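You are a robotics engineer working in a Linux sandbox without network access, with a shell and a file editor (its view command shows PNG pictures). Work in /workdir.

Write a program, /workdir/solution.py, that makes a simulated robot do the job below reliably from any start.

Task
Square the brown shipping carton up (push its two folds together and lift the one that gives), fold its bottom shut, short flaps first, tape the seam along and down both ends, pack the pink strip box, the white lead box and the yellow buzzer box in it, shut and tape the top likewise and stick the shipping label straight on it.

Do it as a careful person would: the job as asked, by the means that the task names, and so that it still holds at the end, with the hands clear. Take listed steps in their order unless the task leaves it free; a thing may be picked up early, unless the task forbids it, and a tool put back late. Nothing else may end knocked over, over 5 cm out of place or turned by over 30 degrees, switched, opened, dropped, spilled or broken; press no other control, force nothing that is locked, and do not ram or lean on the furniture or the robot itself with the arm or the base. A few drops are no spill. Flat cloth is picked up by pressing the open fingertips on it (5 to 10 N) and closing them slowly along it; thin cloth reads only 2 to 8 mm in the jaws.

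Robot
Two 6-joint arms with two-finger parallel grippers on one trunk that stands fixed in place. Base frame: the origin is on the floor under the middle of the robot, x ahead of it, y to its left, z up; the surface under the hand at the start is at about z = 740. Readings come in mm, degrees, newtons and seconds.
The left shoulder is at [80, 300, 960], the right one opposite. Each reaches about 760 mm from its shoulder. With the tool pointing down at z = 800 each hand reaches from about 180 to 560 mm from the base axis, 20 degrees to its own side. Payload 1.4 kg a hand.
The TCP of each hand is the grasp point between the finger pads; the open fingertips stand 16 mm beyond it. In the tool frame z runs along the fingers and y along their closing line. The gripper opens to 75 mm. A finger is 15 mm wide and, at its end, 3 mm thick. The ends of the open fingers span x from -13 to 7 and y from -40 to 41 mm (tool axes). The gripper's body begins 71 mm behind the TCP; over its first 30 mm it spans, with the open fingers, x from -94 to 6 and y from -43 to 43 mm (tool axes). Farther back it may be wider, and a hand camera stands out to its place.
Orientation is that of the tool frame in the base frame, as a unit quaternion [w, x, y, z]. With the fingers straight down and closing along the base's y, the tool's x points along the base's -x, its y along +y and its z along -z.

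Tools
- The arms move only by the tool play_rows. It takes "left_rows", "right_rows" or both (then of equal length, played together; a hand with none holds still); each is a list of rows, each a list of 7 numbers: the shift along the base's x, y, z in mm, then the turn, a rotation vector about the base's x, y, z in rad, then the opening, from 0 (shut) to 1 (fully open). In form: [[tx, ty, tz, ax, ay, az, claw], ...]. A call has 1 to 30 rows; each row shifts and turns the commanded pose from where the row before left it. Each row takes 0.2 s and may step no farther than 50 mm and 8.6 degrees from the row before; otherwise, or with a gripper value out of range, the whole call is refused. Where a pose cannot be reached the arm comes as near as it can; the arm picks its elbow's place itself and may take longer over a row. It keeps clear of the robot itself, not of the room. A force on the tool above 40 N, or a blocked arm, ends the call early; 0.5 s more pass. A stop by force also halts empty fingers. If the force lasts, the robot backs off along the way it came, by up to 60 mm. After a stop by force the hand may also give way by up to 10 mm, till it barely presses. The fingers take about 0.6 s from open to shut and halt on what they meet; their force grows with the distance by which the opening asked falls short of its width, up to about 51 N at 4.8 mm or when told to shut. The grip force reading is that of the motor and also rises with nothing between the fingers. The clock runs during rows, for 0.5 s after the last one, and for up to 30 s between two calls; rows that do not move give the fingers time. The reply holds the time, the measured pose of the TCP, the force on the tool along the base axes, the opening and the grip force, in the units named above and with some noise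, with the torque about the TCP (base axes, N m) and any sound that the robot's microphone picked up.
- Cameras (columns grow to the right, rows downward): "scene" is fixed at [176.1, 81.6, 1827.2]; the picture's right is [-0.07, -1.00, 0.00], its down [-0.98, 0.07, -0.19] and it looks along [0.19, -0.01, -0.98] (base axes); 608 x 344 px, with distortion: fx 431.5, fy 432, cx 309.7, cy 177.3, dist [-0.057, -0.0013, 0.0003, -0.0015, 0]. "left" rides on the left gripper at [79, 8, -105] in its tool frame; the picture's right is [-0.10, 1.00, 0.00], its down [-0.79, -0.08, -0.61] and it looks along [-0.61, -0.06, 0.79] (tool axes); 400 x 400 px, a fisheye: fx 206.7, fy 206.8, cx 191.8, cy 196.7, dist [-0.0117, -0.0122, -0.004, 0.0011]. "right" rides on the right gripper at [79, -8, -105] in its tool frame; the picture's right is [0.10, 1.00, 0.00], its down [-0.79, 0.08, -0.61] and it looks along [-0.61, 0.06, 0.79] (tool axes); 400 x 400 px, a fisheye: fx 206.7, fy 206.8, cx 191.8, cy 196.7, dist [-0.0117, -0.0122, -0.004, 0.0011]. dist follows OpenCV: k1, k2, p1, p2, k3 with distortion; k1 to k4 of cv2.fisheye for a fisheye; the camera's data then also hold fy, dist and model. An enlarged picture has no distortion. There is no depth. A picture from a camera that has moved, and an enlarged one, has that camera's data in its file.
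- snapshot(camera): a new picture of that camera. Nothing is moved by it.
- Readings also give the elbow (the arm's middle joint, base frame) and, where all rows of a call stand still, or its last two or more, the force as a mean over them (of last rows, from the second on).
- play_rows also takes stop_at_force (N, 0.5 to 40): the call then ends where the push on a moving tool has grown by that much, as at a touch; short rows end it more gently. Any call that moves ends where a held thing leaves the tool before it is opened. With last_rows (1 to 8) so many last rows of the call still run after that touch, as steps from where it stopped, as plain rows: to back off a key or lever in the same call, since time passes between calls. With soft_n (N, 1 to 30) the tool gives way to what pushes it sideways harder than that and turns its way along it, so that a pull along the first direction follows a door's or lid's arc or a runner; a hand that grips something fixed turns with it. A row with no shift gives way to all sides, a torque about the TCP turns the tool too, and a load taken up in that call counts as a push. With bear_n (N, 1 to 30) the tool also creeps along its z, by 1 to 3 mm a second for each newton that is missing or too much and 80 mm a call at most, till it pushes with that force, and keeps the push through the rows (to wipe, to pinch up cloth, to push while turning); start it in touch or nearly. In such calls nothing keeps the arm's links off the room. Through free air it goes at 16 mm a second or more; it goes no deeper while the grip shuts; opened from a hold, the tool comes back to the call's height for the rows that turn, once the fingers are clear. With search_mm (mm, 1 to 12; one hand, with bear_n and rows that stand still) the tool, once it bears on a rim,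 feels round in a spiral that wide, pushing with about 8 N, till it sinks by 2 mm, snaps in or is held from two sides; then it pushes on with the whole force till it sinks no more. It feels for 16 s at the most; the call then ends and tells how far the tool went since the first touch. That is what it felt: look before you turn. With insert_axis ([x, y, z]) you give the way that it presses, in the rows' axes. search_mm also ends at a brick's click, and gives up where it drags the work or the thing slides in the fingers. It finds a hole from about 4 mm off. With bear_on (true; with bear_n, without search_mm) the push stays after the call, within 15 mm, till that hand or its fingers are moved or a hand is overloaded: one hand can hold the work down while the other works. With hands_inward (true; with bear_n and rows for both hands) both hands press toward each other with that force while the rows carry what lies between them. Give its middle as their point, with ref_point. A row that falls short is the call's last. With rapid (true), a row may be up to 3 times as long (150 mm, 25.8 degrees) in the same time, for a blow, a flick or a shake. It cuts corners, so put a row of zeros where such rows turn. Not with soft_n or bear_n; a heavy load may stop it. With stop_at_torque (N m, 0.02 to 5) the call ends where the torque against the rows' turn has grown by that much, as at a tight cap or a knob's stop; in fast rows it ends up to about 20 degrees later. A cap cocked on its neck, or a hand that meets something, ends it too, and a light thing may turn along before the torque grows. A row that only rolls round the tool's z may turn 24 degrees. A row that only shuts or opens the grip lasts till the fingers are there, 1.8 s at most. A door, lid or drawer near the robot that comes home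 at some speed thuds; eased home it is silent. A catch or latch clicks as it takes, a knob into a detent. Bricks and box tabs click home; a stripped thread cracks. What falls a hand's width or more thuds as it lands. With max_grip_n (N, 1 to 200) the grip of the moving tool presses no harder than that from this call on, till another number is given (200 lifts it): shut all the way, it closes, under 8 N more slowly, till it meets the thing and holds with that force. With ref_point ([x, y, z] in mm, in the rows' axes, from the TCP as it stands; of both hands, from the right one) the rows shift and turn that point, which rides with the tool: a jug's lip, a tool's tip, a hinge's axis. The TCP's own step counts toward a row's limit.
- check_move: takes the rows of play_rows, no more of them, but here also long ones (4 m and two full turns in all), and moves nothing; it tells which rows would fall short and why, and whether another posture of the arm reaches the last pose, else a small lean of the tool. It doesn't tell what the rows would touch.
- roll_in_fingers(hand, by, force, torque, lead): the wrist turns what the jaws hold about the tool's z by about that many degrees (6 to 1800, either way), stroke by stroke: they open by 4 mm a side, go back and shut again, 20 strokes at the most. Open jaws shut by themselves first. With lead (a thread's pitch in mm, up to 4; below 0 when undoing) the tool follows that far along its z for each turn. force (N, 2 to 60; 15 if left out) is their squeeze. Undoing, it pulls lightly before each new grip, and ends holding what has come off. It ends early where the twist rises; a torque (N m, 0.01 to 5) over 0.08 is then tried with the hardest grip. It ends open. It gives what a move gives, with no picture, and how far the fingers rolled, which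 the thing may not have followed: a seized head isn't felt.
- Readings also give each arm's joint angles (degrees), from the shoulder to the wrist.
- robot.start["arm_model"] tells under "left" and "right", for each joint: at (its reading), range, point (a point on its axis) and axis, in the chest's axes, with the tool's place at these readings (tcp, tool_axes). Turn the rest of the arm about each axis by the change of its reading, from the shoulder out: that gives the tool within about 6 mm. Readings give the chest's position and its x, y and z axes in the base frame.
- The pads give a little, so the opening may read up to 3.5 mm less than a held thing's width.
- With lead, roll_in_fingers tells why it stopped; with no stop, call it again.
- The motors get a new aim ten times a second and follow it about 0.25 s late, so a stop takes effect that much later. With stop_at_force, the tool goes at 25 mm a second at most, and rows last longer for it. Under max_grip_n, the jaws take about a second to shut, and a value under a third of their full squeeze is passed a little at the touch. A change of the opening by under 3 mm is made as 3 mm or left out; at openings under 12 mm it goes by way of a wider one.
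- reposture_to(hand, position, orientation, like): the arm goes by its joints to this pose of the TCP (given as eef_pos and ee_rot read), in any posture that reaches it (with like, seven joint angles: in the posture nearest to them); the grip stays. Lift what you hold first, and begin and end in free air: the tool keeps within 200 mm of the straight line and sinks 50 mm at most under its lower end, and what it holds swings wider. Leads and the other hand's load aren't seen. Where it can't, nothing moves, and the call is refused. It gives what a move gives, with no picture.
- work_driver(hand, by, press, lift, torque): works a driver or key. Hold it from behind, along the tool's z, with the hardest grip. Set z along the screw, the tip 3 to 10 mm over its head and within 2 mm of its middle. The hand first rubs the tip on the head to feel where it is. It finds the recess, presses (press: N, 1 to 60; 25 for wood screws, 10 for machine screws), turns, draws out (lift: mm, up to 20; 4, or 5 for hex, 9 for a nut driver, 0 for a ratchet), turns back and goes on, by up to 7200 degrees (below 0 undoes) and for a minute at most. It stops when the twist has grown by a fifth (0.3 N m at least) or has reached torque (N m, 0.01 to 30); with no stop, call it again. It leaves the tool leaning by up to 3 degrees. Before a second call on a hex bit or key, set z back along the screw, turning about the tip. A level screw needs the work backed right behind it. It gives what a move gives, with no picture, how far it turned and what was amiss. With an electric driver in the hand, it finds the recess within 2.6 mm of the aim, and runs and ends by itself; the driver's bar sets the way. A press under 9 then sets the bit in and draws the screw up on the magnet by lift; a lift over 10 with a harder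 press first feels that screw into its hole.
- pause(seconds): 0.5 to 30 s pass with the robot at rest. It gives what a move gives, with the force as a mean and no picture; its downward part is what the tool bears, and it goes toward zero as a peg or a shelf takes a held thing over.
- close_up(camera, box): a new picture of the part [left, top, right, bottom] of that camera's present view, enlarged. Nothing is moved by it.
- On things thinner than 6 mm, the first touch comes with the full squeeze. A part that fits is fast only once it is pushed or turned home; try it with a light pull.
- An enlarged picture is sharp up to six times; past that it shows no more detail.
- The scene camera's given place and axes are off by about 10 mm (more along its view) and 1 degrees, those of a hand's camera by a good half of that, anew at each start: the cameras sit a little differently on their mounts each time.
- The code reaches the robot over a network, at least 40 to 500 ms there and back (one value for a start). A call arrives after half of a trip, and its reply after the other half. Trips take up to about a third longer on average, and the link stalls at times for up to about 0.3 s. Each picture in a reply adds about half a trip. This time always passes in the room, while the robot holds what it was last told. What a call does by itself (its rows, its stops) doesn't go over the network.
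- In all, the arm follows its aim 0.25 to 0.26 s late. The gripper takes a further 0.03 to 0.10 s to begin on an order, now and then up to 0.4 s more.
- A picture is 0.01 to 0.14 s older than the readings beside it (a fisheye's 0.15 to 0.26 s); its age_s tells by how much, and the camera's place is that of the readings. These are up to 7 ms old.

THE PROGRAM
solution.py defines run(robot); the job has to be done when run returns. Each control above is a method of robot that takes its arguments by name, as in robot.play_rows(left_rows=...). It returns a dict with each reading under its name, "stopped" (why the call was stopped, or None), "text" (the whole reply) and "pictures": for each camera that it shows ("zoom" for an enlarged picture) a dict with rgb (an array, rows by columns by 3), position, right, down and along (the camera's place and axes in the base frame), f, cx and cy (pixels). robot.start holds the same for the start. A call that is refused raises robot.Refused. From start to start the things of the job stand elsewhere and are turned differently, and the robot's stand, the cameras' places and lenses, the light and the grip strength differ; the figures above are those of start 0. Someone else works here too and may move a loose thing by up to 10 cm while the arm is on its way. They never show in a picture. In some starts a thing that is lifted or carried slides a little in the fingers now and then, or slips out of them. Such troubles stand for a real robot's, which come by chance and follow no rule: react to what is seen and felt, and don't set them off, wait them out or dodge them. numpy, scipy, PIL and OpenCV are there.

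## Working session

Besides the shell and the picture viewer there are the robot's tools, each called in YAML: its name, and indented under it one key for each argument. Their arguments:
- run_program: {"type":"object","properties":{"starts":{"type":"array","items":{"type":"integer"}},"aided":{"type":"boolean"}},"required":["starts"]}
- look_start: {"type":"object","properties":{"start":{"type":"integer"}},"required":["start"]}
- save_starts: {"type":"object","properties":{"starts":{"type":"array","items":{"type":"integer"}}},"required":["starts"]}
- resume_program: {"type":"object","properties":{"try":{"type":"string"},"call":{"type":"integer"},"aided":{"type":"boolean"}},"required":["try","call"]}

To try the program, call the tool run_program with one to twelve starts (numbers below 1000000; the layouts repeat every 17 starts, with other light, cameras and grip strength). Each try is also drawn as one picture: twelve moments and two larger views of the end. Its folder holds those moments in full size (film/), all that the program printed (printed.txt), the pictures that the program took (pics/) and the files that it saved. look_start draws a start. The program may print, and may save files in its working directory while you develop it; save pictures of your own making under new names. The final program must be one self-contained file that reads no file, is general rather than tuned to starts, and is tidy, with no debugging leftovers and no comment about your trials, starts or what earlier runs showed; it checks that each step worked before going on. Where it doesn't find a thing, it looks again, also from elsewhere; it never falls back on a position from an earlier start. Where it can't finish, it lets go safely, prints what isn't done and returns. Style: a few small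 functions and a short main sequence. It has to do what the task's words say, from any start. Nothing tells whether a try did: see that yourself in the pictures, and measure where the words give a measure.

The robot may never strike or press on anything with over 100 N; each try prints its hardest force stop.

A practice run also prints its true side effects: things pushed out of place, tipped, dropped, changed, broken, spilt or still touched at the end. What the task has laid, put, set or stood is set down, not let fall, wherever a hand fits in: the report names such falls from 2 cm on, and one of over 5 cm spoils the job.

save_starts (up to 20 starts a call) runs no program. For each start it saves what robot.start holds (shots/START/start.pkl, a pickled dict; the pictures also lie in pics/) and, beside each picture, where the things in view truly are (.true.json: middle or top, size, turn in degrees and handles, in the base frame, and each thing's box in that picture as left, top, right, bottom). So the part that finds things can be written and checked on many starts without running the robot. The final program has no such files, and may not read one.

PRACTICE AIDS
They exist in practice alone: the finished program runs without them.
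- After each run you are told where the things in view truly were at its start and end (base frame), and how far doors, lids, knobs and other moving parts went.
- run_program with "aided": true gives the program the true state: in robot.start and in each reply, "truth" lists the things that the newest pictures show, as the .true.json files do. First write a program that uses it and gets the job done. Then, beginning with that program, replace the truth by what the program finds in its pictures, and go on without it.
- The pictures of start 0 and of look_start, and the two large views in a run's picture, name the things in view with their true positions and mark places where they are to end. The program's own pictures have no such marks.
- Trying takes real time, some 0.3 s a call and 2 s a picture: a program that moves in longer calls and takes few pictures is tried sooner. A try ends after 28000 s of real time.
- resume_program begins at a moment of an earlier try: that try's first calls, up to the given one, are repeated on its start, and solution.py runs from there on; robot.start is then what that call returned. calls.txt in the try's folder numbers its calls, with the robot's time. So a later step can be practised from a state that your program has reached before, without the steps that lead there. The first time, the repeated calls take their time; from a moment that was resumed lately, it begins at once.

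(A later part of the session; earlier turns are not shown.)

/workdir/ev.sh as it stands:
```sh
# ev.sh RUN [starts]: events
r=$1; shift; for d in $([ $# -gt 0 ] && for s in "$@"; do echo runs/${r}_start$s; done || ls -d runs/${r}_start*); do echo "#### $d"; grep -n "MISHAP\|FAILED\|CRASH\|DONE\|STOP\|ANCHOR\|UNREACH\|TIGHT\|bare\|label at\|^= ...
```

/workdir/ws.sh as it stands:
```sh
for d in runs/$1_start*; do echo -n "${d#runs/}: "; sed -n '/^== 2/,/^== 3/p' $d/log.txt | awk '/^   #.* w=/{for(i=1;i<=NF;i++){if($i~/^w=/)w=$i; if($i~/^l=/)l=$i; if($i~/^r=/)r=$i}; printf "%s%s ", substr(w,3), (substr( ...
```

run_program:
  starts: [3026,3019,143,2008,2002,3502,3503,3504,3505,3506]
  aided: true

```text
start 3026: the program ran to its end; ended at 628 s after 614 calls; force stops 3, the hardest at 63 N; side effects: none; picture: runs/151_start3026/film.png
truly, at the start (base frame, mm): brown shipping carton middle [392.0, 86.0, 742.0], turned -87.0 degrees; pink strip box middle [420.0, 270.0, 758.0], turned 171.0 degrees; brown shipping carton inside top [348.0, 84.0, 818.0], turned -87.0 degrees; white lead box middle [317.0, 406.0, 759.0], turned -175.0 degrees; yellow buzzer box middle [477.0, 471.0, 757.0], turned 65.0 degrees; shipping label middle [613.0, -229.0, 815.0], turned -101.0 degrees; brown shipping carton back bottom flap middle [311.0, -68.0, 751.0], turned to 0.0 degrees (shut 90.0, open 0.0); brown shipping carton back wall middle [400.0, -64.0, 751.0], turned to 178.0 degrees (shut 90.0, open 0.0); brown shipping carton front bottom flap middle [303.0, 81.0, 742.0], turned to 0.0 degrees (shut 90.0, open 0.0); brown shipping carton left bottom flap middle [306.0, 117.0, 748.0], turned to 0.0 degrees (shut 90.0, open 0.0); brown shipping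 carton left wall middle [390.0, 121.0, 748.0], turned to 2.0 degrees (shut 90.0, open 0.0); brown shipping carton back top flap middle [489.0, -59.0, 751.0], turned to 0.0 degrees (shut 90.0, open 0.0); brown shipping carton front top flap middle [481.0, 91.0, 742.0], turned to 0.0 degrees (shut 90.0, open 0.0); brown shipping carton left top flap middle [475.0, 126.0, 748.0], turned to 0.0 degrees (shut 90.0, open 0.0)
truly, at the end (base frame, mm): brown shipping carton middle [352.0, 191.0, 742.0], turned -74.0 degrees; pink strip box middle [464.0, 365.0, 758.0], turned -164.0 degrees; brown shipping carton inside top [309.0, 179.0, 818.0], turned -74.0 degrees; white lead box middle [317.0, 406.0, 759.0], turned -175.0 degrees; yellow buzzer box middle [477.0, 471.0, 757.0], turned 65.0 degrees; shipping label middle [613.0, -229.0, 815.0], turned -101.0 degrees; brown shipping carton left wall middle [341.0, 230.0, 771.0], turned to 20.2 degrees (shut 90.0, open 0.0); brown shipping carton left bottom flap middle [260.0, 207.0, 772.0], turned to -0.6 degrees (shut 90.0, open 0.0); brown shipping carton left top flap middle [423.0, 253.0, 771.0], turned to 0.1 degrees (shut 90.0, open 0.0); brown shipping carton front bottom flap middle [267.0, 167.0, 742.0], turned to 0.8 degrees (shut 90.0, open 0.0); brown shipping carton front top flap middle [438.0, 215.0, 742.0], turned to 1.0 degrees (shut 90.0, open 0.0); red tape gun middle [542.0, -391.0, 769.0], turned -10.0 degrees; brown shipping carton back wall middle [391.0, 56.0, 797.0], turned to 159.8 degrees (shut 90.0, open 0.0); brown shipping carton back bottom flap middle [305.0, 32.0, 797.0], turned to 0.1 degrees (shut 90.0, open 0.0); brown shipping carton back top flap middle [476.0, 80.0, 797.0], turned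 to 0.1 degrees (shut 90.0, open 0.0); label feeder middle [638.0, -234.0, 777.0], turned -101.0 degrees
truly, parts that move: brown shipping carton back bottom flap turns from 90 (shut) to 0 (open) degrees: 0 at the start, 0 to 0.1 on the way, 0.1 at the end; brown shipping carton back wall turns from 90 (shut) to 0 (open) degrees: 178 at the start, 84.6 to 178 on the way, 159.8 at the end; brown shipping carton front bottom flap turns from 90 (shut) to 0 (open) degrees: 0 at the start, 0 to 1.1 on the way, 0.8 at the end; brown shipping carton left bottom flap turns from 90 (shut) to 0 (open) degrees: 0 at the start, -1 to 0 on the way, -0.6 at the end; brown shipping carton left wall turns from 90 (shut) to 0 (open) degrees: 2 at the start, 2 to 95.4 on the way, 20.2 at the end; brown shipping carton back top flap turns from 90 (shut) to 0 (open) degrees: 0 at the start, 0 to 0.1 on the way, 0.1 at the end; brown shipping carton front top flap turns from 90 (shut) to 0 (open) degrees: 0 at the start, 0 to 1 on the way, 1 at the end; brown shipping carton left top flap turns from 90 (shut) to 0 (open) degrees: 0 at the start, 0 to 0.4 on the way, 0.1 at the end

start 3019: the program ran to its end; ended at 1137 s after 892 calls; force stops 0; side effects: none; picture: runs/151_start3019/film.png
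truly, at the start (base frame, mm): brown shipping carton middle [445.0, 8.0, 742.0], turned -76.0 degrees; pink strip box middle [524.0, 225.0, 758.0], turned -31.0 degrees; brown shipping carton inside top [401.0, -2.0, 818.0], turned -76.0 degrees; white lead box middle [431.0, 377.0, 759.0], turned -73.0 degrees; yellow buzzer box middle [580.0, 341.0, 757.0], turned -178.0 degrees; shipping label middle [695.0, -282.0, 815.0], turned -94.0 degrees; brown shipping carton left bottom flap middle [354.0, 23.0, 748.0], turned to 0.0 degrees (shut 90.0, open 0.0); brown shipping carton front bottom flap middle [358.0, -12.0, 742.0], turned to 0.0 degrees (shut 90.0, open 0.0); brown shipping carton back bottom flap middle [394.0, -158.0, 751.0], turned to 0.0 degrees (shut 90.0, open 0.0); brown shipping carton left wall middle [436.0, 43.0, 748.0], turned to 2.0 degrees (shut 90.0, open 0.0); brown shipping carton right bottom flap middle [406.0, -191.0, 744.0], turned to -0.0 degrees (shut 90.0, open 0.0); brown shipping carton back wall middle [480.0, -137.0, 751.0], turned to 178.0 degrees (shut 90.0, open 0.0); brown shipping carton right wall middle [488.0, -172.0, 744.0], turned to 2.0 degrees (shut 90.0, open 0.0); brown shipping carton left top flap middle [519.0, 63.0, 748.0], turned to 0.0 degrees (shut 90.0, open 0.0); brown shipping carton front top flap middle [531.0, 29.0, 742.0], turned to 0.0 degrees (shut 90.0, open 0.0); brown shipping carton back top flap middle [566.0, -116.0, 751.0], turned to 0.0 degrees (shut 90.0, open 0.0)
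truly, at the end (base frame, mm): brown shipping carton middle [348.0, -18.0, 866.0], turned -89.0 degrees; pink strip box middle [501.0, 442.0, 758.0], turned -62.0 degrees; brown shipping carton inside top [424.0, -17.0, 911.0], turned -89.0 degrees; white lead box middle [431.0, 377.0, 759.0], turned -73.0 degrees; yellow buzzer box middle [580.0, 341.0, 757.0], turned -178.0 degrees; shipping label middle [695.0, -282.0, 815.0], turned -94.0 degrees; brown shipping carton right wall middle [426.0, -132.0, 866.0], turned to 87.4 degrees (shut 90.0, open 0.0); brown shipping carton left wall middle [423.0, 91.0, 866.0], turned to 87.4 degrees (shut 90.0, open 0.0); brown shipping carton right bottom flap middle [427.0, -94.0, 913.0], turned to 89.9 degrees (shut 90.0, open 0.0); red tape gun middle [446.0, -452.0, 769.0], turned 32.0 degrees; brown shipping carton right top flap middle [426.0, -132.0, 782.0], turned to -0.0 degrees (shut 90.0, open 0.0); brown shipping carton left top flap middle [423.0, 91.0, 782.0], turned to -0.1 degrees (shut 90.0, open 0.0); brown shipping carton front bottom flap middle [386.0, -18.0, 917.0], turned to 90.1 degrees (shut 90.0, open 0.0); brown shipping carton back bottom flap middle [463.0, -23.0, 917.0], turned to 90.2 degrees (shut 90.0, open 0.0); brown shipping carton back wall middle [501.0, -23.0, 866.0], turned to 92.6 degrees (shut 90.0, open 0.0)
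truly, parts that move: brown shipping carton left bottom flap turns from 90 (shut) to 0 (open) degrees: 0 at the start, 0 to 114.5 on the way, 89.9 at the end; brown shipping carton front bottom flap turns from 90 (shut) to 0 (open) degrees: 0 at the start, -1.6 to 90.3 on the way, 90.1 at the end; brown shipping carton back bottom flap turns from 90 (shut) to 0 (open) degrees: 0 at the start, -6.3 to 90.3 on the way, 90.2 at the end; brown shipping carton left wall turns from 90 (shut) to 0 (open) degrees: 2 at the start, 2 to 114.9 on the way, 87.4 at the end; brown shipping carton right bottom flap turns from 90 (shut) to 0 (open) degrees: -0 at the start, -0 to 119.2 on the way, 89.9 at the end; brown shipping carton back wall turns from 90 (shut) to 0 (open) degrees: 178 at the start, 65.1 to 178 on the way, 92.6 at the end; brown shipping carton right wall turns from 90 (shut) to 0 (open) degrees: 2 at the start, 2 to 114.9 on the way, 87.4 at the end; brown shipping carton left top flap turns from 90 (shut) to 0 (open) degrees: 0 at the start, -0.1 to 0 on the way, -0.1 at the end

start 143: the program ran to its end; ended at 1435 s after 1196 calls; force stops 0; side effects: yellow buzzer box was let fall 2 cm into its place; picture: runs/151_start143/film.png
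truly, at the start (base frame, mm): pink strip box middle [428.0, 331.0, 758.0], turned -49.0 degrees; brown shipping carton inside top [259.0, 68.0, 818.0], turned -70.0 degrees; white lead box middle [260.0, 283.0, 759.0], turned -154.0 degrees; yellow buzzer box middle [570.0, -63.0, 757.0], turned -151.0 degrees; shipping label middle [524.0, -335.0, 815.0], turned -85.0 degrees; brown shipping carton left top flap middle [368.0, 146.0, 748.0], turned to 0.0 degrees (shut 90.0, open 0.0); brown shipping carton left wall middle [288.0, 116.0, 748.0], turned to 2.0 degrees (shut 90.0, open 0.0); brown shipping carton front top flap middle [384.0, 114.0, 742.0], turned to 0.0 degrees (shut 90.0, open 0.0); red tape gun middle [381.0, -492.0, 769.0], turned 3.0 degrees; brown shipping carton left bottom flap middle [209.0, 87.0, 748.0], turned to 0.0 degrees (shut 90.0, open 0.0); brown shipping carton front bottom flap middle [217.0, 53.0, 742.0], turned to 0.0 degrees (shut 90.0, open 0.0); brown shipping carton back top flap middle [436.0, -26.0, 751.0], turned to 0.0 degrees (shut 90.0, open 0.0); brown shipping carton back wall middle [353.0, -57.0, 751.0], turned to 178.0 degrees (shut 90.0, open 0.0); label feeder middle [550.0, -333.0, 777.0], turned -85.0 degrees; brown shipping carton back bottom flap middle [269.0, -88.0, 751.0], turned to 0.0 degrees (shut 90.0, open 0.0); brown shipping carton right bottom flap middle [285.0, -119.0, 744.0], turned to -0.0 degrees (shut 90.0, open 0.0)
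truly, at the end (base frame, mm): brown shipping carton middle [489.0, 23.0, 792.0], turned -85.0 degrees; shipping label middle [379.0, 12.0, 845.0], turned 4.0 degrees; red tape gun middle [383.0, -495.0, 769.0], turned 1.0 degrees; brown shipping carton left top flap middle [409.0, 87.0, 839.0], turned to 89.8 degrees (shut 90.0, open 0.0); brown shipping carton left wall middle [404.0, 125.0, 792.0], turned to 87.5 degrees (shut 90.0, open 0.0); label feeder middle [550.0, -333.0, 777.0], turned -85.0 degrees; brown shipping carton right top flap middle [418.0, -60.0, 839.0], turned to 89.8 degrees (shut 90.0, open 0.0); brown shipping carton right wall middle [422.0, -98.0, 792.0], turned to 87.5 degrees (shut 90.0, open 0.0); brown shipping carton back top flap middle [375.0, 7.0, 843.0], turned to 90.1 degrees (shut 90.0, open 0.0); brown shipping carton front top flap middle [451.0, 20.0, 843.0], turned to 90.1 degrees (shut 90.0, open 0.0); brown shipping carton back wall middle [337.0, 4.0, 792.0], turned to 92.5 degrees (shut 90.0, open 0.0)
truly, parts that move: brown shipping carton left top flap turns from 90 (shut) to 0 (open) degrees: 0 at the start, -1.5 to 126.7 on the way, 89.8 at the end; brown shipping carton left wall turns from 90 (shut) to 0 (open) degrees: 2 at the start, 2 to 118.9 on the way, 87.5 at the end; brown shipping carton front top flap turns from 90 (shut) to 0 (open) degrees: 0 at the start, -7.5 to 90.3 on the way, 90.1 at the end; brown shipping carton left bottom flap turns from 90 (shut) to 0 (open) degrees: 0 at the start, 0 to 123.1 on the way, 89.7 at the end; brown shipping carton front bottom flap turns from 90 (shut) to 0 (open) degrees: 0 at the start, -1.7 to 90.3 on the way, 90 at the end; brown shipping carton back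 top flap turns from 90 (shut) to 0 (open) degrees: 0 at the start, -2.9 to 90.3 on the way, 90.1 at the end; brown shipping carton back wall turns from 90 (shut) to 0 (open) degrees: 178 at the start, 61.1 to 178 on the way, 92.5 at the end; brown shipping carton back bottom flap turns from 90 (shut) to 0 (open) degrees: 0 at the start, -7 to 90.3 on the way, 89.9 at the end

start 2008: the program ran to its end; ended at 1582 s after 1154 calls; force stops 0; side effects: none; picture: runs/151_start2008/film.png
truly, at the start (base frame, mm): pink strip box middle [428.0, 278.0, 758.0], turned 28.0 degrees; brown shipping carton inside top [414.0, -21.0, 818.0], turned -72.0 degrees; white lead box middle [602.0, 291.0, 759.0], turned 30.0 degrees; yellow buzzer box middle [696.0, 48.0, 757.0], turned 9.0 degrees; shipping label middle [652.0, -299.0, 815.0], turned -115.0 degrees; brown shipping carton back bottom flap middle [418.0, -178.0, 751.0], turned to 0.0 degrees (shut 90.0, open 0.0); brown shipping carton front bottom flap middle [372.0, -35.0, 742.0], turned to 0.0 degrees (shut 90.0, open 0.0); brown shipping carton back wall middle [502.0, -150.0, 751.0], turned to 178.0 degrees (shut 90.0, open 0.0); brown shipping carton left bottom flap middle [365.0, 0.0, 748.0], turned to 0.0 degrees (shut 90.0, open 0.0); brown shipping carton left wall middle [446.0, 26.0, 748.0], turned to 2.0 degrees (shut 90.0, open 0.0); brown shipping carton back top flap middle [587.0, -123.0, 751.0], turned to 0.0 degrees (shut 90.0, open 0.0); brown shipping carton front top flap middle [541.0, 19.0, 742.0], turned to 0.0 degrees (shut 90.0, open 0.0); brown shipping carton left top flap middle [527.0, 52.0, 748.0], turned to 0.0 degrees (shut 90.0, open 0.0);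 label feeder middle [675.0, -310.0, 777.0], turned -115.0 degrees
truly, at the end (base frame, mm): brown shipping carton middle [498.0, 4.0, 792.0], turned -89.0 degrees; shipping label middle [393.0, 2.0, 845.0], turned 1.0 degrees; brown shipping carton left top flap middle [422.0, 73.0, 839.0], turned to 89.7 degrees (shut 90.0, open 0.0); brown shipping carton left wall middle [419.0, 111.0, 792.0], turned to 87.4 degrees (shut 90.0, open 0.0); brown shipping carton right top flap middle [422.0, -74.0, 839.0], turned to 89.7 degrees (shut 90.0, open 0.0); brown shipping carton right wall middle [424.0, -112.0, 792.0], turned to 87.4 degrees (shut 90.0, open 0.0); brown shipping carton back top flap middle [383.0, -5.0, 843.0], turned to 90.0 degrees (shut 90.0, open 0.0); brown shipping carton front top flap middle [460.0, 3.0, 843.0], turned to 90.0 degrees (shut 90.0, open 0.0); brown shipping carton back wall middle [345.0, -6.0, 792.0], turned to 92.6 degrees (shut 90.0, open 0.0)
truly, parts that move: brown shipping carton back bottom flap turns from 90 (shut) to 0 (open) degrees: 0 at the start, -7.1 to 90.3 on the way, 90 at the end; brown shipping carton front bottom flap turns from 90 (shut) to 0 (open) degrees: 0 at the start, -1.7 to 90.3 on the way, 89.9 at the end; brown shipping carton back wall turns from 90 (shut) to 0 (open) degrees: 178 at the start, 63.8 to 178 on the way, 92.6 at the end; brown shipping carton left bottom flap turns from 90 (shut) to 0 (open) degrees: 0 at the start, 0 to 106.3 on the way, 89.7 at the end; brown shipping carton left wall turns from 90 (shut) to 0 (open) degrees: 2 at the start, 2 to 116.2 on the way, 87.4 at the end; brown shipping carton back top flap turns from 90 (shut) to 0 (open) degrees: 0 at the start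, -2.1 to 90.3 on the way, 90 at the end; brown shipping carton front top flap turns from 90 (shut) to 0 (open) degrees: 0 at the start, -7.4 to 90.3 on the way, 90 at the end; brown shipping carton left top flap turns from 90 (shut) to 0 (open) degrees: 0 at the start, -1.5 to 124 on the way, 89.7 at the end

start 2002: the program ran to its end; ended at 1457 s after 1154 calls; force stops 0; side effects: none; picture: runs/151_start2002/film.png
truly, at the start (base frame, mm): brown shipping carton middle [261.0, -80.0, 742.0], turned -80.0 degrees; pink strip box middle [332.0, 186.0, 758.0], turned 36.0 degrees; brown shipping carton inside top [217.0, -88.0, 818.0], turned -80.0 degrees; white lead box middle [229.0, 336.0, 759.0], turned 129.0 degrees; yellow buzzer box middle [455.0, 149.0, 757.0], turned -12.0 degrees; shipping label middle [543.0, -408.0, 815.0], turned -66.0 degrees; brown shipping carton back wall middle [287.0, -228.0, 751.0], turned to 178.0 degrees (shut 90.0, open 0.0); brown shipping carton back top flap middle [375.0, -212.0, 751.0], turned to 0.0 degrees (shut 90.0, open 0.0); brown shipping carton front top flap middle [348.0, -64.0, 742.0], turned to 0.0 degrees (shut 90.0, open 0.0); brown shipping carton left wall middle [254.0, -46.0, 748.0], turned to 2.0 degrees (shut 90.0, open 0.0); brown shipping carton left top flap middle [338.0, -30.0, 748.0], turned to 0.0 degrees (shut 90.0, open 0.0); brown shipping carton back bottom flap middle [200.0, -243.0, 751.0], turned to 0.0 degrees (shut 90.0, open 0.0); brown shipping carton front bottom flap middle [173.0, -96.0, 742.0], turned to 0.0 degrees (shut 90.0, open 0.0); brown shipping carton left bottom flap middle [171.0, -61.0, 748.0], turned to 0.0 degrees (shut 90.0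, open 0.0); red tape gun middle [323.0, -478.0, 769.0], turned 3.0 degrees; leaflet middle [682.0, -29.0, 873.0], turned -90.0 degrees
truly, at the end (base frame, mm): brown shipping carton middle [502.0, 23.0, 792.0], turned -86.0 degrees; shipping label middle [396.0, 15.0, 845.0], turned 4.0 degrees; red tape gun middle [324.0, -477.0, 769.0], turned 4.0 degrees; brown shipping carton left top flap middle [421.0, 87.0, 839.0], turned to 89.8 degrees (shut 90.0, open 0.0); brown shipping carton left wall middle [416.0, 125.0, 792.0], turned to 87.5 degrees (shut 90.0, open 0.0); label feeder middle [566.0, -397.0, 777.0], turned -66.0 degrees; brown shipping carton right top flap middle [430.0, -60.0, 839.0], turned to 89.8 degrees (shut 90.0, open 0.0); brown shipping carton right wall middle [434.0, -98.0, 792.0], turned to 87.5 degrees (shut 90.0, open 0.0); brown shipping carton back top flap middle [387.0, 7.0, 843.0], turned to 90.1 degrees (shut 90.0, open 0.0); brown shipping carton front top flap middle [464.0, 20.0, 843.0], turned to 90.1 degrees (shut 90.0, open 0.0); brown shipping carton back wall middle [349.0, 4.0, 792.0], turned to 92.5 degrees (shut 90.0, open 0.0)
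truly, parts that move: brown shipping carton back wall turns from 90 (shut) to 0 (open) degrees: 178 at the start, 62.6 to 178 on the way, 92.5 at the end; brown shipping carton back top flap turns from 90 (shut) to 0 (open) degrees: 0 at the start, -5.3 to 90.3 on the way, 90.1 at the end; brown shipping carton front top flap turns from 90 (shut) to 0 (open) degrees: 0 at the start, -7 to 90.3 on the way, 90.1 at the end; brown shipping carton left wall turns from 90 (shut) to 0 (open) degrees: 2 at the start, 2 to 117.4 on the way, 87.5 at the end; brown shipping carton left top flap turns from 90 (shut) to 0 (open) degrees: 0 at the start, -1.3 to 126.9 on the way, 89.8 at the end; brown shipping carton back bottom flap turns from 90 (shut) to 0 (open) degrees: 0 at the start, -6.9 to 90.3 on the way, 89.9 at the end; brown shipping carton front bottom flap turns from 90 (shut) to 0 (open) degrees: 0 at the start, -2.8 to 90.3 on the way, 89.9 at the end; brown shipping carton left bottom flap turns from 90 (shut) to 0 (open) degrees: 0 at the start, 0 to 116.4 on the way, 89.7 at the end

start 3502: the program ran to its end; ended at 1369 s after 1047 calls; force stops 0; side effects: none; picture: runs/151_start3502/film.png
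truly, at the start (base frame, mm): pink strip box middle [420.0, 270.0, 758.0], turned 171.0 degrees; brown shipping carton inside top [348.0, 84.0, 818.0], turned -87.0 degrees; white lead box middle [317.0, 406.0, 759.0], turned -175.0 degrees; yellow buzzer box middle [477.0, 471.0, 757.0], turned 65.0 degrees; shipping label middle [613.0, -229.0, 815.0], turned -101.0 degrees; brown shipping carton back bottom flap middle [311.0, -68.0, 751.0], turned to 0.0 degrees (shut 90.0, open 0.0); brown shipping carton front bottom flap middle [303.0, 81.0, 742.0], turned to 0.0 degrees (shut 90.0, open 0.0); brown shipping carton left bottom flap middle [306.0, 117.0, 748.0], turned to 0.0 degrees (shut 90.0, open 0.0); brown shipping carton right bottom flap middle [317.0, -103.0, 744.0], turned to -0.0 degrees (shut 90.0, open 0.0); brown shipping carton back wall middle [400.0, -64.0, 751.0], turned to 178.0 degrees (shut 90.0, open 0.0); brown shipping carton left wall middle [390.0, 121.0, 748.0], turned to 2.0 degrees (shut 90.0, open 0.0); brown shipping carton right wall middle [402.0, -99.0, 744.0], turned to 2.0 degrees (shut 90.0, open 0.0); brown shipping carton back top flap middle [489.0, -59.0, 751.0], turned to 0.0 degrees (shut 90.0, open 0.0); brown shipping carton front top flap middle [481.0, 91.0, 742.0], turned to 0.0 degrees (shut 90.0, open 0.0); brown shipping carton left top flap middle [475.0, 126.0, 748.0], turned to 0.0 degrees (shut 90.0, open 0.0); brown shipping carton right top flap middle [487.0, -94.0, 744.0], turned to -0.0 degrees (shut 90.0, open 0.0)
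truly, at the end (base frame, mm): brown shipping carton middle [485.0, 36.0, 792.0], turned -83.0 degrees; shipping label middle [380.0, 23.0, 845.0], turned 6.0 degrees; brown shipping carton left top flap middle [402.0, 98.0, 839.0], turned to 89.7 degrees (shut 90.0, open 0.0); brown shipping carton left wall middle [396.0, 135.0, 792.0], turned to 87.4 degrees (shut 90.0, open 0.0); brown shipping carton right top flap middle [416.0, -49.0, 839.0], turned to 89.7 degrees (shut 90.0, open 0.0); brown shipping carton right wall middle [422.0, -87.0, 792.0], turned to 87.4 degrees (shut 90.0, open 0.0); red tape gun middle [545.0, -392.0, 769.0], turned -10.0 degrees; brown shipping carton back top flap middle [371.0, 17.0, 843.0], turned to 90.0 degrees (shut 90.0, open 0.0); brown shipping carton front top flap middle [447.0, 32.0, 843.0], turned to 90.0 degrees (shut 90.0, open 0.0); label feeder middle [638.0, -234.0, 777.0], turned -101.0 degrees; brown shipping carton back wall middle [333.0, 12.0, 792.0], turned to 92.6 degrees (shut 90.0, open 0.0)
truly, parts that move: brown shipping carton back bottom flap turns from 90 (shut) to 0 (open) degrees: 0 at the start, -7.4 to 90.3 on the way, 90 at the end; brown shipping carton front bottom flap turns from 90 (shut) to 0 (open) degrees: 0 at the start, -1.5 to 90.3 on the way, 90 at the end; brown shipping carton left bottom flap turns from 90 (shut) to 0 (open) degrees: 0 at the start, 0 to 115.3 on the way, 89.7 at the end; brown shipping carton right bottom flap turns from 90 (shut) to 0 (open) degrees: -0 at the start, -0 to 128.7 on the way, 89.7 at the end; brown shipping carton back wall turns from 90 (shut) to 0 (open) degrees: 178 at the start, 63.6 to 178 on the way, 92.6 at the end; brown shipping carton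 left wall turns from 90 (shut) to 0 (open) degrees: 2 at the start, 2 to 116.4 on the way, 87.4 at the end; brown shipping carton right wall turns from 90 (shut) to 0 (open) degrees: 2 at the start, 2 to 116.4 on the way, 87.4 at the end; brown shipping carton back top flap turns from 90 (shut) to 0 (open) degrees: 0 at the start, -1.9 to 90.3 on the way, 90 at the end

start 3503: the program ran to its end; ended at 1448 s after 1127 calls; force stops 0; side effects: none; picture: runs/151_start3503/film.png
truly, at the start (base frame, mm): brown shipping carton middle [414.0, 28.0, 742.0], turned -85.0 degrees; pink strip box middle [407.0, 228.0, 758.0], turned -69.0 degrees; brown shipping carton inside top [370.0, 24.0, 818.0], turned -85.0 degrees; white lead box middle [398.0, 392.0, 759.0], turned -108.0 degrees; yellow buzzer box middle [522.0, 283.0, 757.0], turned -89.0 degrees; shipping label middle [536.0, -283.0, 815.0], turned -85.0 degrees; red tape gun middle [537.0, -466.0, 769.0], turned 0.0 degrees; brown shipping carton left wall middle [412.0, 63.0, 748.0], turned to 2.0 degrees (shut 90.0, open 0.0); brown shipping carton left bottom flap middle [327.0, 56.0, 748.0], turned to 0.0 degrees (shut 90.0, open 0.0); label feeder middle [562.0, -281.0, 777.0], turned -85.0 degrees; brown shipping carton left top flap middle [496.0, 69.0, 748.0], turned to 0.0 degrees (shut 90.0, open 0.0); brown shipping carton front bottom flap middle [326.0, 21.0, 742.0], turned to 0.0 degrees (shut 90.0, open 0.0); brown shipping carton right bottom flap middle [344.0, -164.0, 744.0], turned to -0.0 degrees (shut 90.0, open 0.0); brown shipping carton front top flap middle [503.0, 35.0, 742.0], turned to 0.0 degrees (shut 90.0, open 0.0); brown shipping carton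 right wall middle [429.0, -157.0, 744.0], turned to 2.0 degrees (shut 90.0, open 0.0); brown shipping carton back bottom flap middle [338.0, -129.0, 751.0], turned to 0.0 degrees (shut 90.0, open 0.0)
truly, at the end (base frame, mm): brown shipping carton middle [482.0, 25.0, 792.0], turned -85.0 degrees; shipping label middle [375.0, 13.0, 845.0], turned 5.0 degrees; brown shipping carton left top flap middle [401.0, 89.0, 839.0], turned to 89.8 degrees (shut 90.0, open 0.0); brown shipping carton left wall middle [396.0, 127.0, 792.0], turned to 87.5 degrees (shut 90.0, open 0.0); brown shipping carton right top flap middle [411.0, -58.0, 839.0], turned to 89.8 degrees (shut 90.0, open 0.0); brown shipping carton right wall middle [416.0, -96.0, 792.0], turned to 87.5 degrees (shut 90.0, open 0.0); label feeder middle [561.0, -281.0, 777.0], turned -85.0 degrees; red tape gun middle [541.0, -470.0, 769.0], turned -1.0 degrees; brown shipping carton back top flap middle [368.0, 9.0, 843.0], turned to 90.1 degrees (shut 90.0, open 0.0); brown shipping carton front top flap middle [444.0, 22.0, 843.0], turned to 90.0 degrees (shut 90.0, open 0.0); brown shipping carton back wall middle [330.0, 5.0, 792.0], turned to 92.5 degrees (shut 90.0, open 0.0)
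truly, parts that move: brown shipping carton left wall turns from 90 (shut) to 0 (open) degrees: 2 at the start, 2 to 118.8 on the way, 87.5 at the end; brown shipping carton left bottom flap turns from 90 (shut) to 0 (open) degrees: 0 at the start, 0 to 110.2 on the way, 89.7 at the end; brown shipping carton left top flap turns from 90 (shut) to 0 (open) degrees: 0 at the start, -1.5 to 125.5 on the way, 89.8 at the end; brown shipping carton front bottom flap turns from 90 (shut) to 0 (open) degrees: 0 at the start, -5.1 to 90.3 on the way, 90 at the end; brown shipping carton right bottom flap turns from 90 (shut) to 0 (open) degrees: -0 at the start, -0 to 126.2 on the way, 89.7 at the end; brown shipping carton front top flap turns from 90 (shut) to 0 (open) degrees: 0 at the start, -4.5 to 90.3 on the way, 90 at the end; brown shipping carton right wall turns from 90 (shut) to 0 (open) degrees: 2 at the start, 2 to 118.8 on the way, 87.5 at the end; brown shipping carton back bottom flap turns from 90 (shut) to 0 (open) degrees: 0 at the start, -7 to 90.3 on the way, 90 at the end

start 3504: the program ran to its end; ended at 1386 s after 1153 calls; force stops 0; side effects: none; picture: runs/151_start3504/film.png
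truly, at the start (base frame, mm): pink strip box middle [428.0, 278.0, 758.0], turned 28.0 degrees; brown shipping carton inside top [414.0, -21.0, 818.0], turned -72.0 degrees; white lead box middle [602.0, 291.0, 759.0], turned 30.0 degrees; yellow buzzer box middle [696.0, 48.0, 757.0], turned 9.0 degrees; shipping label middle [652.0, -299.0, 815.0], turned -115.0 degrees; brown shipping carton back bottom flap middle [418.0, -178.0, 751.0], turned to 0.0 degrees (shut 90.0, open 0.0); brown shipping carton front bottom flap middle [372.0, -35.0, 742.0], turned to 0.0 degrees (shut 90.0, open 0.0); brown shipping carton left bottom flap middle [365.0, 0.0, 748.0], turned to 0.0 degrees (shut 90.0, open 0.0); brown shipping carton back wall middle [502.0, -150.0, 751.0], turned to 178.0 degrees (shut 90.0, open 0.0); brown shipping carton left wall middle [446.0, 26.0, 748.0], turned to 2.0 degrees (shut 90.0, open 0.0); brown shipping carton back top flap middle [587.0, -123.0, 751.0], turned to 0.0 degrees (shut 90.0, open 0.0); brown shipping carton front top flap middle [541.0, 19.0, 742.0], turned to 0.0 degrees (shut 90.0, open 0.0); brown shipping carton left top flap middle [527.0, 52.0, 748.0], turned to 0.0 degrees (shut 90.0, open 0.0)
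truly, at the end (base frame, mm): brown shipping carton middle [495.0, 4.0, 792.0], turned -89.0 degrees; shipping label middle [384.0, 2.0, 845.0], turned 4.0 degrees; brown shipping carton left top flap middle [418.0, 73.0, 839.0], turned to 89.7 degrees (shut 90.0, open 0.0); brown shipping carton left wall middle [415.0, 111.0, 792.0], turned to 87.4 degrees (shut 90.0, open 0.0); brown shipping carton right top flap middle [419.0, -75.0, 839.0], turned to 89.7 degrees (shut 90.0, open 0.0); brown shipping carton right wall middle [421.0, -113.0, 792.0], turned to 87.4 degrees (shut 90.0, open 0.0); brown shipping carton back top flap middle [380.0, -5.0, 843.0], turned to 90.0 degrees (shut 90.0, open 0.0); brown shipping carton front top flap middle [457.0, 3.0, 843.0], turned to 90.0 degrees (shut 90.0, open 0.0); brown shipping carton back wall middle [341.0, -6.0, 792.0], turned to 92.6 degrees (shut 90.0, open 0.0)
truly, parts that move: brown shipping carton back bottom flap turns from 90 (shut) to 0 (open) degrees: 0 at the start, -6.7 to 90.3 on the way, 90 at the end; brown shipping carton front bottom flap turns from 90 (shut) to 0 (open) degrees: 0 at the start, -3 to 90.3 on the way, 89.9 at the end; brown shipping carton left bottom flap turns from 90 (shut) to 0 (open) degrees: 0 at the start, 0 to 95.6 on the way, 89.7 at the end; brown shipping carton back wall turns from 90 (shut) to 0 (open) degrees: 178 at the start, 63.1 to 178 on the way, 92.6 at the end; brown shipping carton left wall turns from 90 (shut) to 0 (open) degrees: 2 at the start, 2 to 116.9 on the way, 87.4 at the end; brown shipping carton back top flap turns from 90 (shut) to 0 (open) degrees: 0 at the start, -1.5 to 90.3 on the way, 90 at the end; brown shipping carton front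 top flap turns from 90 (shut) to 0 (open) degrees: 0 at the start, -7.1 to 90.3 on the way, 90 at the end; brown shipping carton left top flap turns from 90 (shut) to 0 (open) degrees: 0 at the start, -4.2 to 124.8 on the way, 89.7 at the end

start 3505: the program ran to its end; ended at 1566 s after 1102 calls; force stops 0; side effects: none; picture: runs/151_start3505/film.png
truly, at the start (base frame, mm): brown shipping carton middle [473.0, 3.0, 742.0], turned -68.0 degrees; pink strip box middle [478.0, 205.0, 758.0], turned -170.0 degrees; brown shipping carton inside top [432.0, -14.0, 818.0], turned -68.0 degrees; white lead box middle [465.0, 385.0, 759.0], turned 92.0 degrees; yellow buzzer box middle [602.0, 216.0, 757.0], turned -68.0 degrees; shipping label middle [712.0, -279.0, 815.0], turned -95.0 degrees; brown shipping carton left bottom flap middle [381.0, 3.0, 748.0], turned to 0.0 degrees (shut 90.0, open 0.0); brown shipping carton front bottom flap middle [391.0, -31.0, 742.0], turned to 0.0 degrees (shut 90.0, open 0.0); brown shipping carton back bottom flap middle [449.0, -169.0, 751.0], turned to 0.0 degrees (shut 90.0, open 0.0); brown shipping carton left wall middle [460.0, 36.0, 748.0], turned to 2.0 degrees (shut 90.0, open 0.0); brown shipping carton back wall middle [531.0, -135.0, 751.0], turned to 178.0 degrees (shut 90.0, open 0.0); brown shipping carton left top flap middle [538.0, 68.0, 748.0], turned to 0.0 degrees (shut 90.0, open 0.0); brown shipping carton front top flap middle [555.0, 37.0, 742.0], turned to 0.0 degrees (shut 90.0, open 0.0); brown shipping carton back top flap middle [613.0, -101.0, 751.0], turned to 0.0 degrees (shut 90.0, open 0.0)
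truly, at the end (base frame, mm): brown shipping carton middle [498.0, 35.0, 792.0], turned -83.0 degrees; shipping label middle [391.0, 20.0, 845.0], turned 8.0 degrees; brown shipping carton left top flap middle [415.0, 96.0, 839.0], turned to 89.8 degrees (shut 90.0, open 0.0); brown shipping carton left wall middle [408.0, 134.0, 792.0], turned to 87.4 degrees (shut 90.0, open 0.0); brown shipping carton right top flap middle [430.0, -51.0, 839.0], turned to 89.8 degrees (shut 90.0, open 0.0); brown shipping carton right wall middle [436.0, -88.0, 792.0], turned to 87.4 degrees (shut 90.0, open 0.0); red tape gun middle [553.0, -469.0, 769.0], turned 10.0 degrees; brown shipping carton back top flap middle [384.0, 15.0, 843.0], turned to 90.1 degrees (shut 90.0, open 0.0); brown shipping carton front top flap middle [460.0, 31.0, 843.0], turned to 90.1 degrees (shut 90.0, open 0.0); brown shipping carton back wall middle [346.0, 10.0, 792.0], turned to 92.6 degrees (shut 90.0, open 0.0)
truly, parts that move: brown shipping carton left bottom flap turns from 90 (shut) to 0 (open) degrees: 0 at the start, 0 to 113.1 on the way, 89.7 at the end; brown shipping carton front bottom flap turns from 90 (shut) to 0 (open) degrees: 0 at the start, -1.5 to 90.3 on the way, 90 at the end; brown shipping carton back bottom flap turns from 90 (shut) to 0 (open) degrees: 0 at the start, -7.2 to 90.3 on the way, 90 at the end; brown shipping carton left wall turns from 90 (shut) to 0 (open) degrees: 2 at the start, 2 to 119.2 on the way, 87.4 at the end; brown shipping carton back wall turns from 90 (shut) to 0 (open) degrees: 178 at the start, 60.8 to 178 on the way, 92.6 at the end; brown shipping carton left top flap turns from 90 (shut) to 0 (open) degrees: 0 at the start,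 -1.1 to 127.2 on the way, 89.8 at the end; brown shipping carton front top flap turns from 90 (shut) to 0 (open) degrees: 0 at the start, -7.6 to 90.3 on the way, 90.1 at the end; brown shipping carton back top flap turns from 90 (shut) to 0 (open) degrees: 0 at the start, -2.6 to 90.3 on the way, 90.1 at the end

start 3506: the program ran to its end; ended at 1610 s after 1173 calls; force stops 0; side effects: none; picture: runs/151_start3506/film.png
truly, at the start (base frame, mm): brown shipping carton middle [352.0, -39.0, 742.0], turned -93.0 degrees; pink strip box middle [332.0, 260.0, 758.0], turned -99.0 degrees; brown shipping carton inside top [307.0, -36.0, 818.0], turned -93.0 degrees; white lead box middle [472.0, 308.0, 759.0], turned -8.0 degrees; yellow buzzer box middle [512.0, 147.0, 757.0], turned 146.0 degrees; shipping label middle [500.0, -328.0, 815.0], turned -99.0 degrees; brown shipping carton left wall middle [354.0, -4.0, 748.0], turned to 2.0 degrees (shut 90.0, open 0.0); brown shipping carton front bottom flap middle [263.0, -34.0, 742.0], turned to 0.0 degrees (shut 90.0, open 0.0); brown shipping carton left bottom flap middle [269.0, 1.0, 748.0], turned to 0.0 degrees (shut 90.0, open 0.0); brown shipping carton back wall middle [343.0, -189.0, 751.0], turned to 178.0 degrees (shut 90.0, open 0.0); brown shipping carton back bottom flap middle [254.0, -184.0, 751.0], turned to 0.0 degrees (shut 90.0, open 0.0); brown shipping carton front top flap middle [440.0, -44.0, 742.0], turned to 0.0 degrees (shut 90.0, open 0.0); brown shipping carton left top flap middle [438.0, -9.0, 748.0], turned to 0.0 degrees (shut 90.0, open 0.0); brown shipping carton back top flap middle [432.0, -194.0, 751.0], turned to 0.0 degrees (shut 90.0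, open 0.0); label feeder middle [525.0, -332.0, 777.0], turned -99.0 degrees
truly, at the end (base frame, mm): brown shipping carton middle [479.0, 29.0, 792.0], turned -84.0 degrees; shipping label middle [368.0, 14.0, 845.0], turned 5.0 degrees; label feeder middle [525.0, -332.0, 777.0], turned -99.0 degrees; brown shipping carton left top flap middle [398.0, 92.0, 839.0], turned to 89.7 degrees (shut 90.0, open 0.0); brown shipping carton left wall middle [392.0, 130.0, 792.0], turned to 87.4 degrees (shut 90.0, open 0.0); brown shipping carton right top flap middle [409.0, -55.0, 839.0], turned to 89.7 degrees (shut 90.0, open 0.0); brown shipping carton right wall middle [414.0, -93.0, 792.0], turned to 87.4 degrees (shut 90.0, open 0.0); red tape gun middle [552.0, -470.0, 769.0], turned 7.0 degrees; brown shipping carton back top flap middle [365.0, 12.0, 843.0], turned to 90.0 degrees (shut 90.0, open 0.0); brown shipping carton front top flap middle [441.0, 26.0, 843.0], turned to 90.0 degrees (shut 90.0, open 0.0); brown shipping carton back wall middle [327.0, 8.0, 792.0], turned to 92.6 degrees (shut 90.0, open 0.0)
truly, parts that move: brown shipping carton left wall turns from 90 (shut) to 0 (open) degrees: 2 at the start, 2 to 117.9 on the way, 87.4 at the end; brown shipping carton front bottom flap turns from 90 (shut) to 0 (open) degrees: 0 at the start, -2.3 to 90.3 on the way, 90 at the end; brown shipping carton left bottom flap turns from 90 (shut) to 0 (open) degrees: 0 at the start, 0 to 117.3 on the way, 89.7 at the end; brown shipping carton back wall turns from 90 (shut) to 0 (open) degrees: 178 at the start, 62.1 to 178 on the way, 92.6 at the end; brown shipping carton back bottom flap turns from 90 (shut) to 0 (open) degrees: 0 at the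 start, -5.8 to 90.3 on the way, 90 at the end; brown shipping carton front top flap turns from 90 (shut) to 0 (open) degrees: 0 at the start, -7.5 to 90.3 on the way, 90 at the end; brown shipping carton left top flap turns from 90 (shut) to 0 (open) degrees: 0 at the start, -1.7 to 125.6 on the way, 89.7 at the end; brown shipping carton back top flap turns from 90 (shut) to 0 (open) degrees: 0 at the start, -2.3 to 90.3 on the way, 90 at the end
```

```bash
cd /workdir; N=8 bash ev.sh 151 | cut -c1-170; bash ws.sh 151 | cut -c1-200
```

```text
#### runs/151_start143
[1] 36:STOP row 25 (left hand): the held thing left the tool [] ['left']
[1] 37:MISHAP something slipped out of the fingers call 153 
[1] 56:STOP  [('left', '6', '3.0')] []
[1] 83:ANCHOR left False [-0.6  0.   0.8 -1.4  1.5  0.6] time: 298.9
[6] 237:STOP row 3 (left hand): the held thing left the tool [] []
[6] 238:STOP  [] ['left']
[6] 239:MISHAP something slipped out of the fingers call 756 
[11] 366:    label at (([ -1.6, -34. ]), (178.5423331494966))
#### runs/151_start2002
[4] 139:STOP gun slid [ 7.1  0.  -0.1] 1.0
[11] 329:    label at (([ -4.4, -30.8]), (178.5818781999267))
[12] 331:DONE t1457
#### runs/151_start2008
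[9] 250:STOP row 9 (right hand): the held thing left the tool [] []
[9] 280:STOP gun slid [ 1.3  0.  -0.4] 1.0
[11] 330:    label at (([ -3.5, -27.9]), (179.9133716787632))
[12] 332:DONE t1582
#### runs/151_start3019
[1] 51:MISHAP the carton is not as it should be call 190 
[4] 147:    bare [(16), (28), (0)]
[4] 148:MISHAP the tape does not cover the seam and both its ends call 510 
[4] 173:MISHAP the long flaps are not held shut call 562 
[5] 257:MISHAP the carton is not as it should be call 805 
[5] 258:UNREACHABLE left [380.8 200.5 922.3] (([ 11.5,  11.5, 137.1,  28. , -82.6, 144.4]), (-26.442147965621018))
[5] 259:UNREACHABLE right [ 387.7 -203.6  910.1] (([ -12.6,   22.8,  130.8,   44.2,   85.8, -172.9]), (-54.93288116817422))
[5] 274:MISHAP the carton is not as it should be call 832 
#### runs/151_start3026
[1] 46:STOP  [('left', '1', '5.0')] []
[1] 113:MISHAP an arm cannot get any farther call 248 
[1] 114:STOP  [('left', '1', '42.0')] []
[1] 118:STOP row 1 (left hand): the force on the tool passed its limit at 63 N [] []
[1] 119:ANCHOR left False [ 0.5  0.4 -0.9  0.9  0.3  0.3] time: 277.1
[1] 170:STOP  [('left', '2', '5.0')] []
[1] 180:MISHAP the carton is not as it should be call 376 
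[1] 181:ANCHOR left False [ 0.5 -0.2 -0.4  0.6 -0.1  0.9] time: 400.6
#### runs/151_start3502
[1] 47:UNREACHABLE left [252.  117.6 904.6] (([-73.4, -23.5, 175.4, -33.3,  39. ,  53. ]), (-0.38580125600020665))
[11] 299:    label at (([ -1., -28.]), (178.87637557457177))
[12] 301:DONE t1369
#### runs/151_start3503
[4] 148:STOP gun slid [  5.4   0.  -29.5] 7.4
[11] 317:    label at (([ -1.4, -31. ]), (-178.36416205032293))
[12] 319:DONE t1448
#### runs/151_start3504
[11] 320:    label at (([ -4.2, -33.8]), (-177.77931498421214))
[12] 322:DONE t1386
#### runs/151_start3505
[11] 314:    label at (([ -2., -31.]), (-179.52655943632178))
[12] 316:DONE t1566
#### runs/151_start3506
[1] 62:STOP  [('left', '2', '3.0')] []
[1] 72:ANCHOR left False [-0.5 -0.6 -1.1  1.8  0.4 -0.8] time: 353.3
[3] 124:STOP row 5 (left hand): the held thing left the tool [] []
[11] 337:    label at (([  1.2, -37.2]), (178.69432660680408))
[12] 339:DONE t1610
151_start143: 52 51 94 93 | 87(l=62 r=0) 87(l=62 r=0) 87(l=62 r=1) R| 87(l=62 r=65) 
151_start2002: 53 54 94 94 | 87(l=59 r=0) 87(l=59 r=0) 88(l=59 r=0) R| 87(l=59 r=65) 
151_start2008: 48 49 87 86 | 85(l=43 r=0) 86(l=43 r=0) | 85(l=57 r=0) 85(l=57 r=0) 87(l=57 r=0) R| 88(l=57 r=83) 
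151_start3019: 48 48 94 95 | 91(l=62 r=0) 91(l=62 r=0) 90(l=62 r=-9) R| 86(l=62 r=65) 
151_start3026: 151_start3502: 51 49 90 92 | 88(l=59 r=0) 88(l=59 r=0) 87(l=59 r=2) R| 88(l=59 r=90) 
151_start3503: 50 50 100 84 83 | 85(l=34 r=0) 84(l=33 r=0) | 87(l=57 r=0) 87(l=57 r=0) 86(l=57 r=1) R| 86(l=57 r=67) 
151_start3504: 50 48 85 85 | 84(l=37 r=0) 84(l=36 r=0) | 86(l=57 r=0) 86(l=57 r=0) 87(l=57 r=1) R| 88(l=57 r=87) 
151_start3505: 52 50 90 93 | 88(l=59 r=0) 88(l=59 r=0) 88(l=59 r=1) R| 87(l=59 r=64) 
151_start3506: 46 46 88 88 | 86(l=62 r=0) 86(l=62 r=0) 86(l=62 r=-0) R| 87(l=62 r=73) 
```

```bash
cd /workdir; cut -c1-170 runs/151_start3026/log.txt | grep -v "score\|span" | head -110
```

```text
== 0 survey call 0 t0
cal 9366 8083 2933 scene 325 rms 0.66 [173  65  43  20  21   3 132  79  76 183  79 133 182  75 130  91 160  43 115 175 169 165  60  54  57  86  78 160  61  39  26]
cal [-2.19 -0.99  0.   -3.13 -0.75 -0.38  1.36  4.48 -1.02  0.41  0.59  0.28 -2.51 -0.42  0.11  2.6   0.3   0.9  -3.66  1.18 -0.05 -0.42  0.07  0.4   3.69 -3.05 -8.09 -0.
    ink -29.0
edge 225 wall 640 flat [396.  -5.] -90 err [1.1 0.6] -0.2|gun [ 525. -408.] -12 err [-0.1  2.8] 0.3|label [ 601. -250.] -13 err [-1.3  1.8] 0.6|yellow [494. 450.] 63 err 
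== 1 erect call 88 t100
parking pink (0, 0, 0, 0) 10
     to (480, 340, 180) 10
   #2 t128 pink [430. 252.] 168 err [ 0.4 -2.6] -0.3 ['s', 'l']
    arrived [-0.7  0.1 -1.4]
   grip t134 l at [426.4 252.5 772.8] err [-0.2  0.2 -2.2] 0.3deg F [-0.6  0.9  2.5] w 51.0
   #3 t146 pink [478. 340.] 1 err [ 1.6 -1.3] -0.1 ['s', 'l']
site (0, 20, 14) worth 8
   #4 t156 slr [344.5  -4.8 745.5] yaw 0.4 tip 0 w=1 n=0 f=0 l=0 r=0 fit 0.34 | off [-0.  -0.8] -0.4  tip 0
   drawn t165 l at [391.5  89.2 766. ] err [12.9 -3.1 -0.8] 3.8deg F [-1.2  1.4  2. ] w 0.0
   drawn t165 r at [ 398.1 -105.8  767.3] err [-10.9  -7.9   0.5] 3.6deg F [0.8 0.4 6.9] w 0.0
   #5 t168 slr [347.3 -12.  744.9] yaw 2.2 tip 0 w=1 n=0 f=0 l=0 r=0 fit 0.29 | off [-0.9 -1.4] -0.3  tip 0
   #6 t173 slr [348.  -11.2 744.8] yaw 2.3 tip 0 w=1 n=0 f=0 l=0 r=0 fit 0.32 | off [-0.3 -0.6] -0.2  tip 0
   drawn t183 l at [375.   93.8 765.5] err [-4.9  1.3 -1.3] 1.7deg F [-1.9  1.1  6.3] w 0.0
   drawn t183 r at [408.4 -98.5 767.2] err [ 0.7 -0.4  0.4] 0.4deg F [-3.3 -1.4  6.9] w 0.0
   #7 t186 slr [349.6 -13.1 744.7] yaw 19.2 tip 0 w=1 n=0 f=0 l=0 r=0 fit 0.31 | off [ 0.3 -1.4] -0.2  tip 0
lean 16
   #8 t194 slr [348.3 -11.7 746.1] yaw 19.4 tip 0 w=2 n=0 f=0 l=0 r=0 fit 0.33 | off [-1.   0.1] 0.1  tip 0
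   down 0.8 t200 r at [ 435.  -204.7  757.9] err [-0.6  0.1  1.3] 0.2deg F [ 1.2 -1.6  5.9] w 12.0
   skim t201 r at [ 434.6 -204.4  757.5] err [-1.   0.4  0.1] 0.1deg F [ 0.3 -1.7  2.4] w 12.0
   touch t204 l at [300.  194.4 754. ] err [ 0.   1.  -1.1] 0.5deg F [0.6 1.  6.6] w 0.0
   touch t204 r at [ 423.2 -177.7  758.5] err [-4.4  4.1  1.1] 1.1deg F [ 2.7 -3.4  1.2] w 12.0
   squared t216 l at [300.  193.6 754.1] err [ 0.1  0.2 -1. ] 0.6deg F [-1.   2.2  6.6] w 0.0
   squared t216 r at [375.4 -42.1 902.5] err [-6.8  6.3 -4.7] 1.8deg F [ 5.1 -0.2  0.2] w 12.0
STOP  [('left', '1', '5.0')] []
STOP  [('left', '1', '12.0')] []
STOP  [('left', '1', '20.0')] []
STOP  [('left', '1', '28.0')] []
STOP  [('left', '1', '33.0')] []
   left off t220 l at [299.9 194.5 753.7] err [ 14.9 -41.3  -1.4] 0.6deg F [ 2.5 -2.2  0.9] w 0.0
   left off t220 r at [375.4 -45.5 901. ] err [-6.8  2.9 -3.3] 1.5deg F [3.2 0.2 7.2] w 12.3
STOP  [('left', '1', '40.0')] []
STOP  [('left', '1', '29.0')] []
STOP  [('left', '1', '30.0')] []
STOP  [('left', '1', '30.0')] []
STOP  [('left', '1', '28.0')] []
STOP  [('left', '1', '28.0')] []
STOP  [('left', '1', '28.0')] []
STOP  [('left', '1', '25.0')] []
STOP  [('left', '1', '27.0')] []
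STOP  [('left', '1', '30.0')] []
STOP  [('left', '1', '27.0')] []
STOP  [('left', '1', '26.0')] []
STOP  [('left', '1', '28.0')] []
STOP  [('left', '1', '25.0')] []
STOP  [('left', '1', '26.0')] []
STOP  [('left', '1', '26.0')] []
STOP  [('left', '1', '27.0')] []
STOP  [('left', '1', '27.0')] []
STOP  [('left', '1', '26.0')] []
STOP  [('left', '1', '26.0')] []
STOP  [('left', '1', '25.0')] []
STOP  [('left', '1', '24.0')] []
STOP  [('left', '1', '25.0')] []
STOP  [('left', '1', '24.0')] []
STOP  [('left', '1', '26.0')] []
STOP  [('left', '1', '25.0')] []
STOP  [('left', '1', '23.0')] []
STOP  [('left', '1', '46.0')] []
STOP  [('left', '1', '32.0')] []
STOP  [('left', '1', '30.0')] []
STOP  [('left', '1', '31.0')] []
STOP  [('left', '1', '32.0')] []
STOP  [('left', '1', '32.0')] []
STOP  [('left', '1', '29.0')] []
STOP  [('left', '1', '29.0')] []
STOP  [('left', '1', '31.0')] []
STOP  [('left', '1', '29.0')] []
STOP  [('left', '1', '30.0')] []
STOP  [('left', '1', '29.0')] []
STOP  [('left', '1', '28.0')] []
STOP  [('left', '1', '31.0')] []
STOP  [('left', '1', '29.0')] []
STOP  [('left', '1', '31.0')] []
STOP  [('left', '1', '27.0')] []
STOP  [('left', '1', '28.0')] []
STOP  [('left', '1', '26.0')] []
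STOP  [('left', '1', '28.0')] []
STOP  [('left', '1', '27.0')] []
STOP  [('left', '1', '26.0')] []
STOP  [('left', '1', '28.0')] []
STOP  [('left', '1', '28.0')] []
STOP  [('left', '1', '27.0')] []
STOP  [('left', '1', '27.0')] []
STOP  [('left', '1', '26.0')] []
STOP  [('left', '1', '26.0')] []
STOP  [('left', '1', '25.0')] []
STOP  [('left', '1', '26.0')] []
STOP  [('left', '1', '25.0')] []
STOP  [('left', '1', '24.0')] []
STOP  [('left', '1', '24.0')] []
MISHAP an arm cannot get any farther call 248 
STOP  [('left', '1', '42.0')] []
STOP  [('left', '1', '21.0')] []
STOP  [('left', '1', '7.0')] []
STOP  [('left', '1', '15.0')] []
STOP stopped in row 1 (left hand): the force on the tool passed its limit at 63 N (the readings are from after the stop); the commanded pose is now the measured one [] []
ANCHOR left False [ 0.5  0.4 -0.9  0.9  0.3  0.3] time: 277.1
left_eef_pos: [294.7, 362.9, 1051.9]
left_ee_rot: [0.224, -0.115, 0.967, 0.04]
left_wrist_force: [-2.0, -0.8, -3.4]
left_torque: [-0.01, -0.1, 0.0]
left_grip_width: 75.0
left_grasp_force: 
   #9 t284 sl [325.3  67.8 792.2] yaw 10.0 tip 0 w=40 n=0 f=0 l=0 r=0 fit 0.44 | off [-1.3 -1. ] 0.2  tip 0
```

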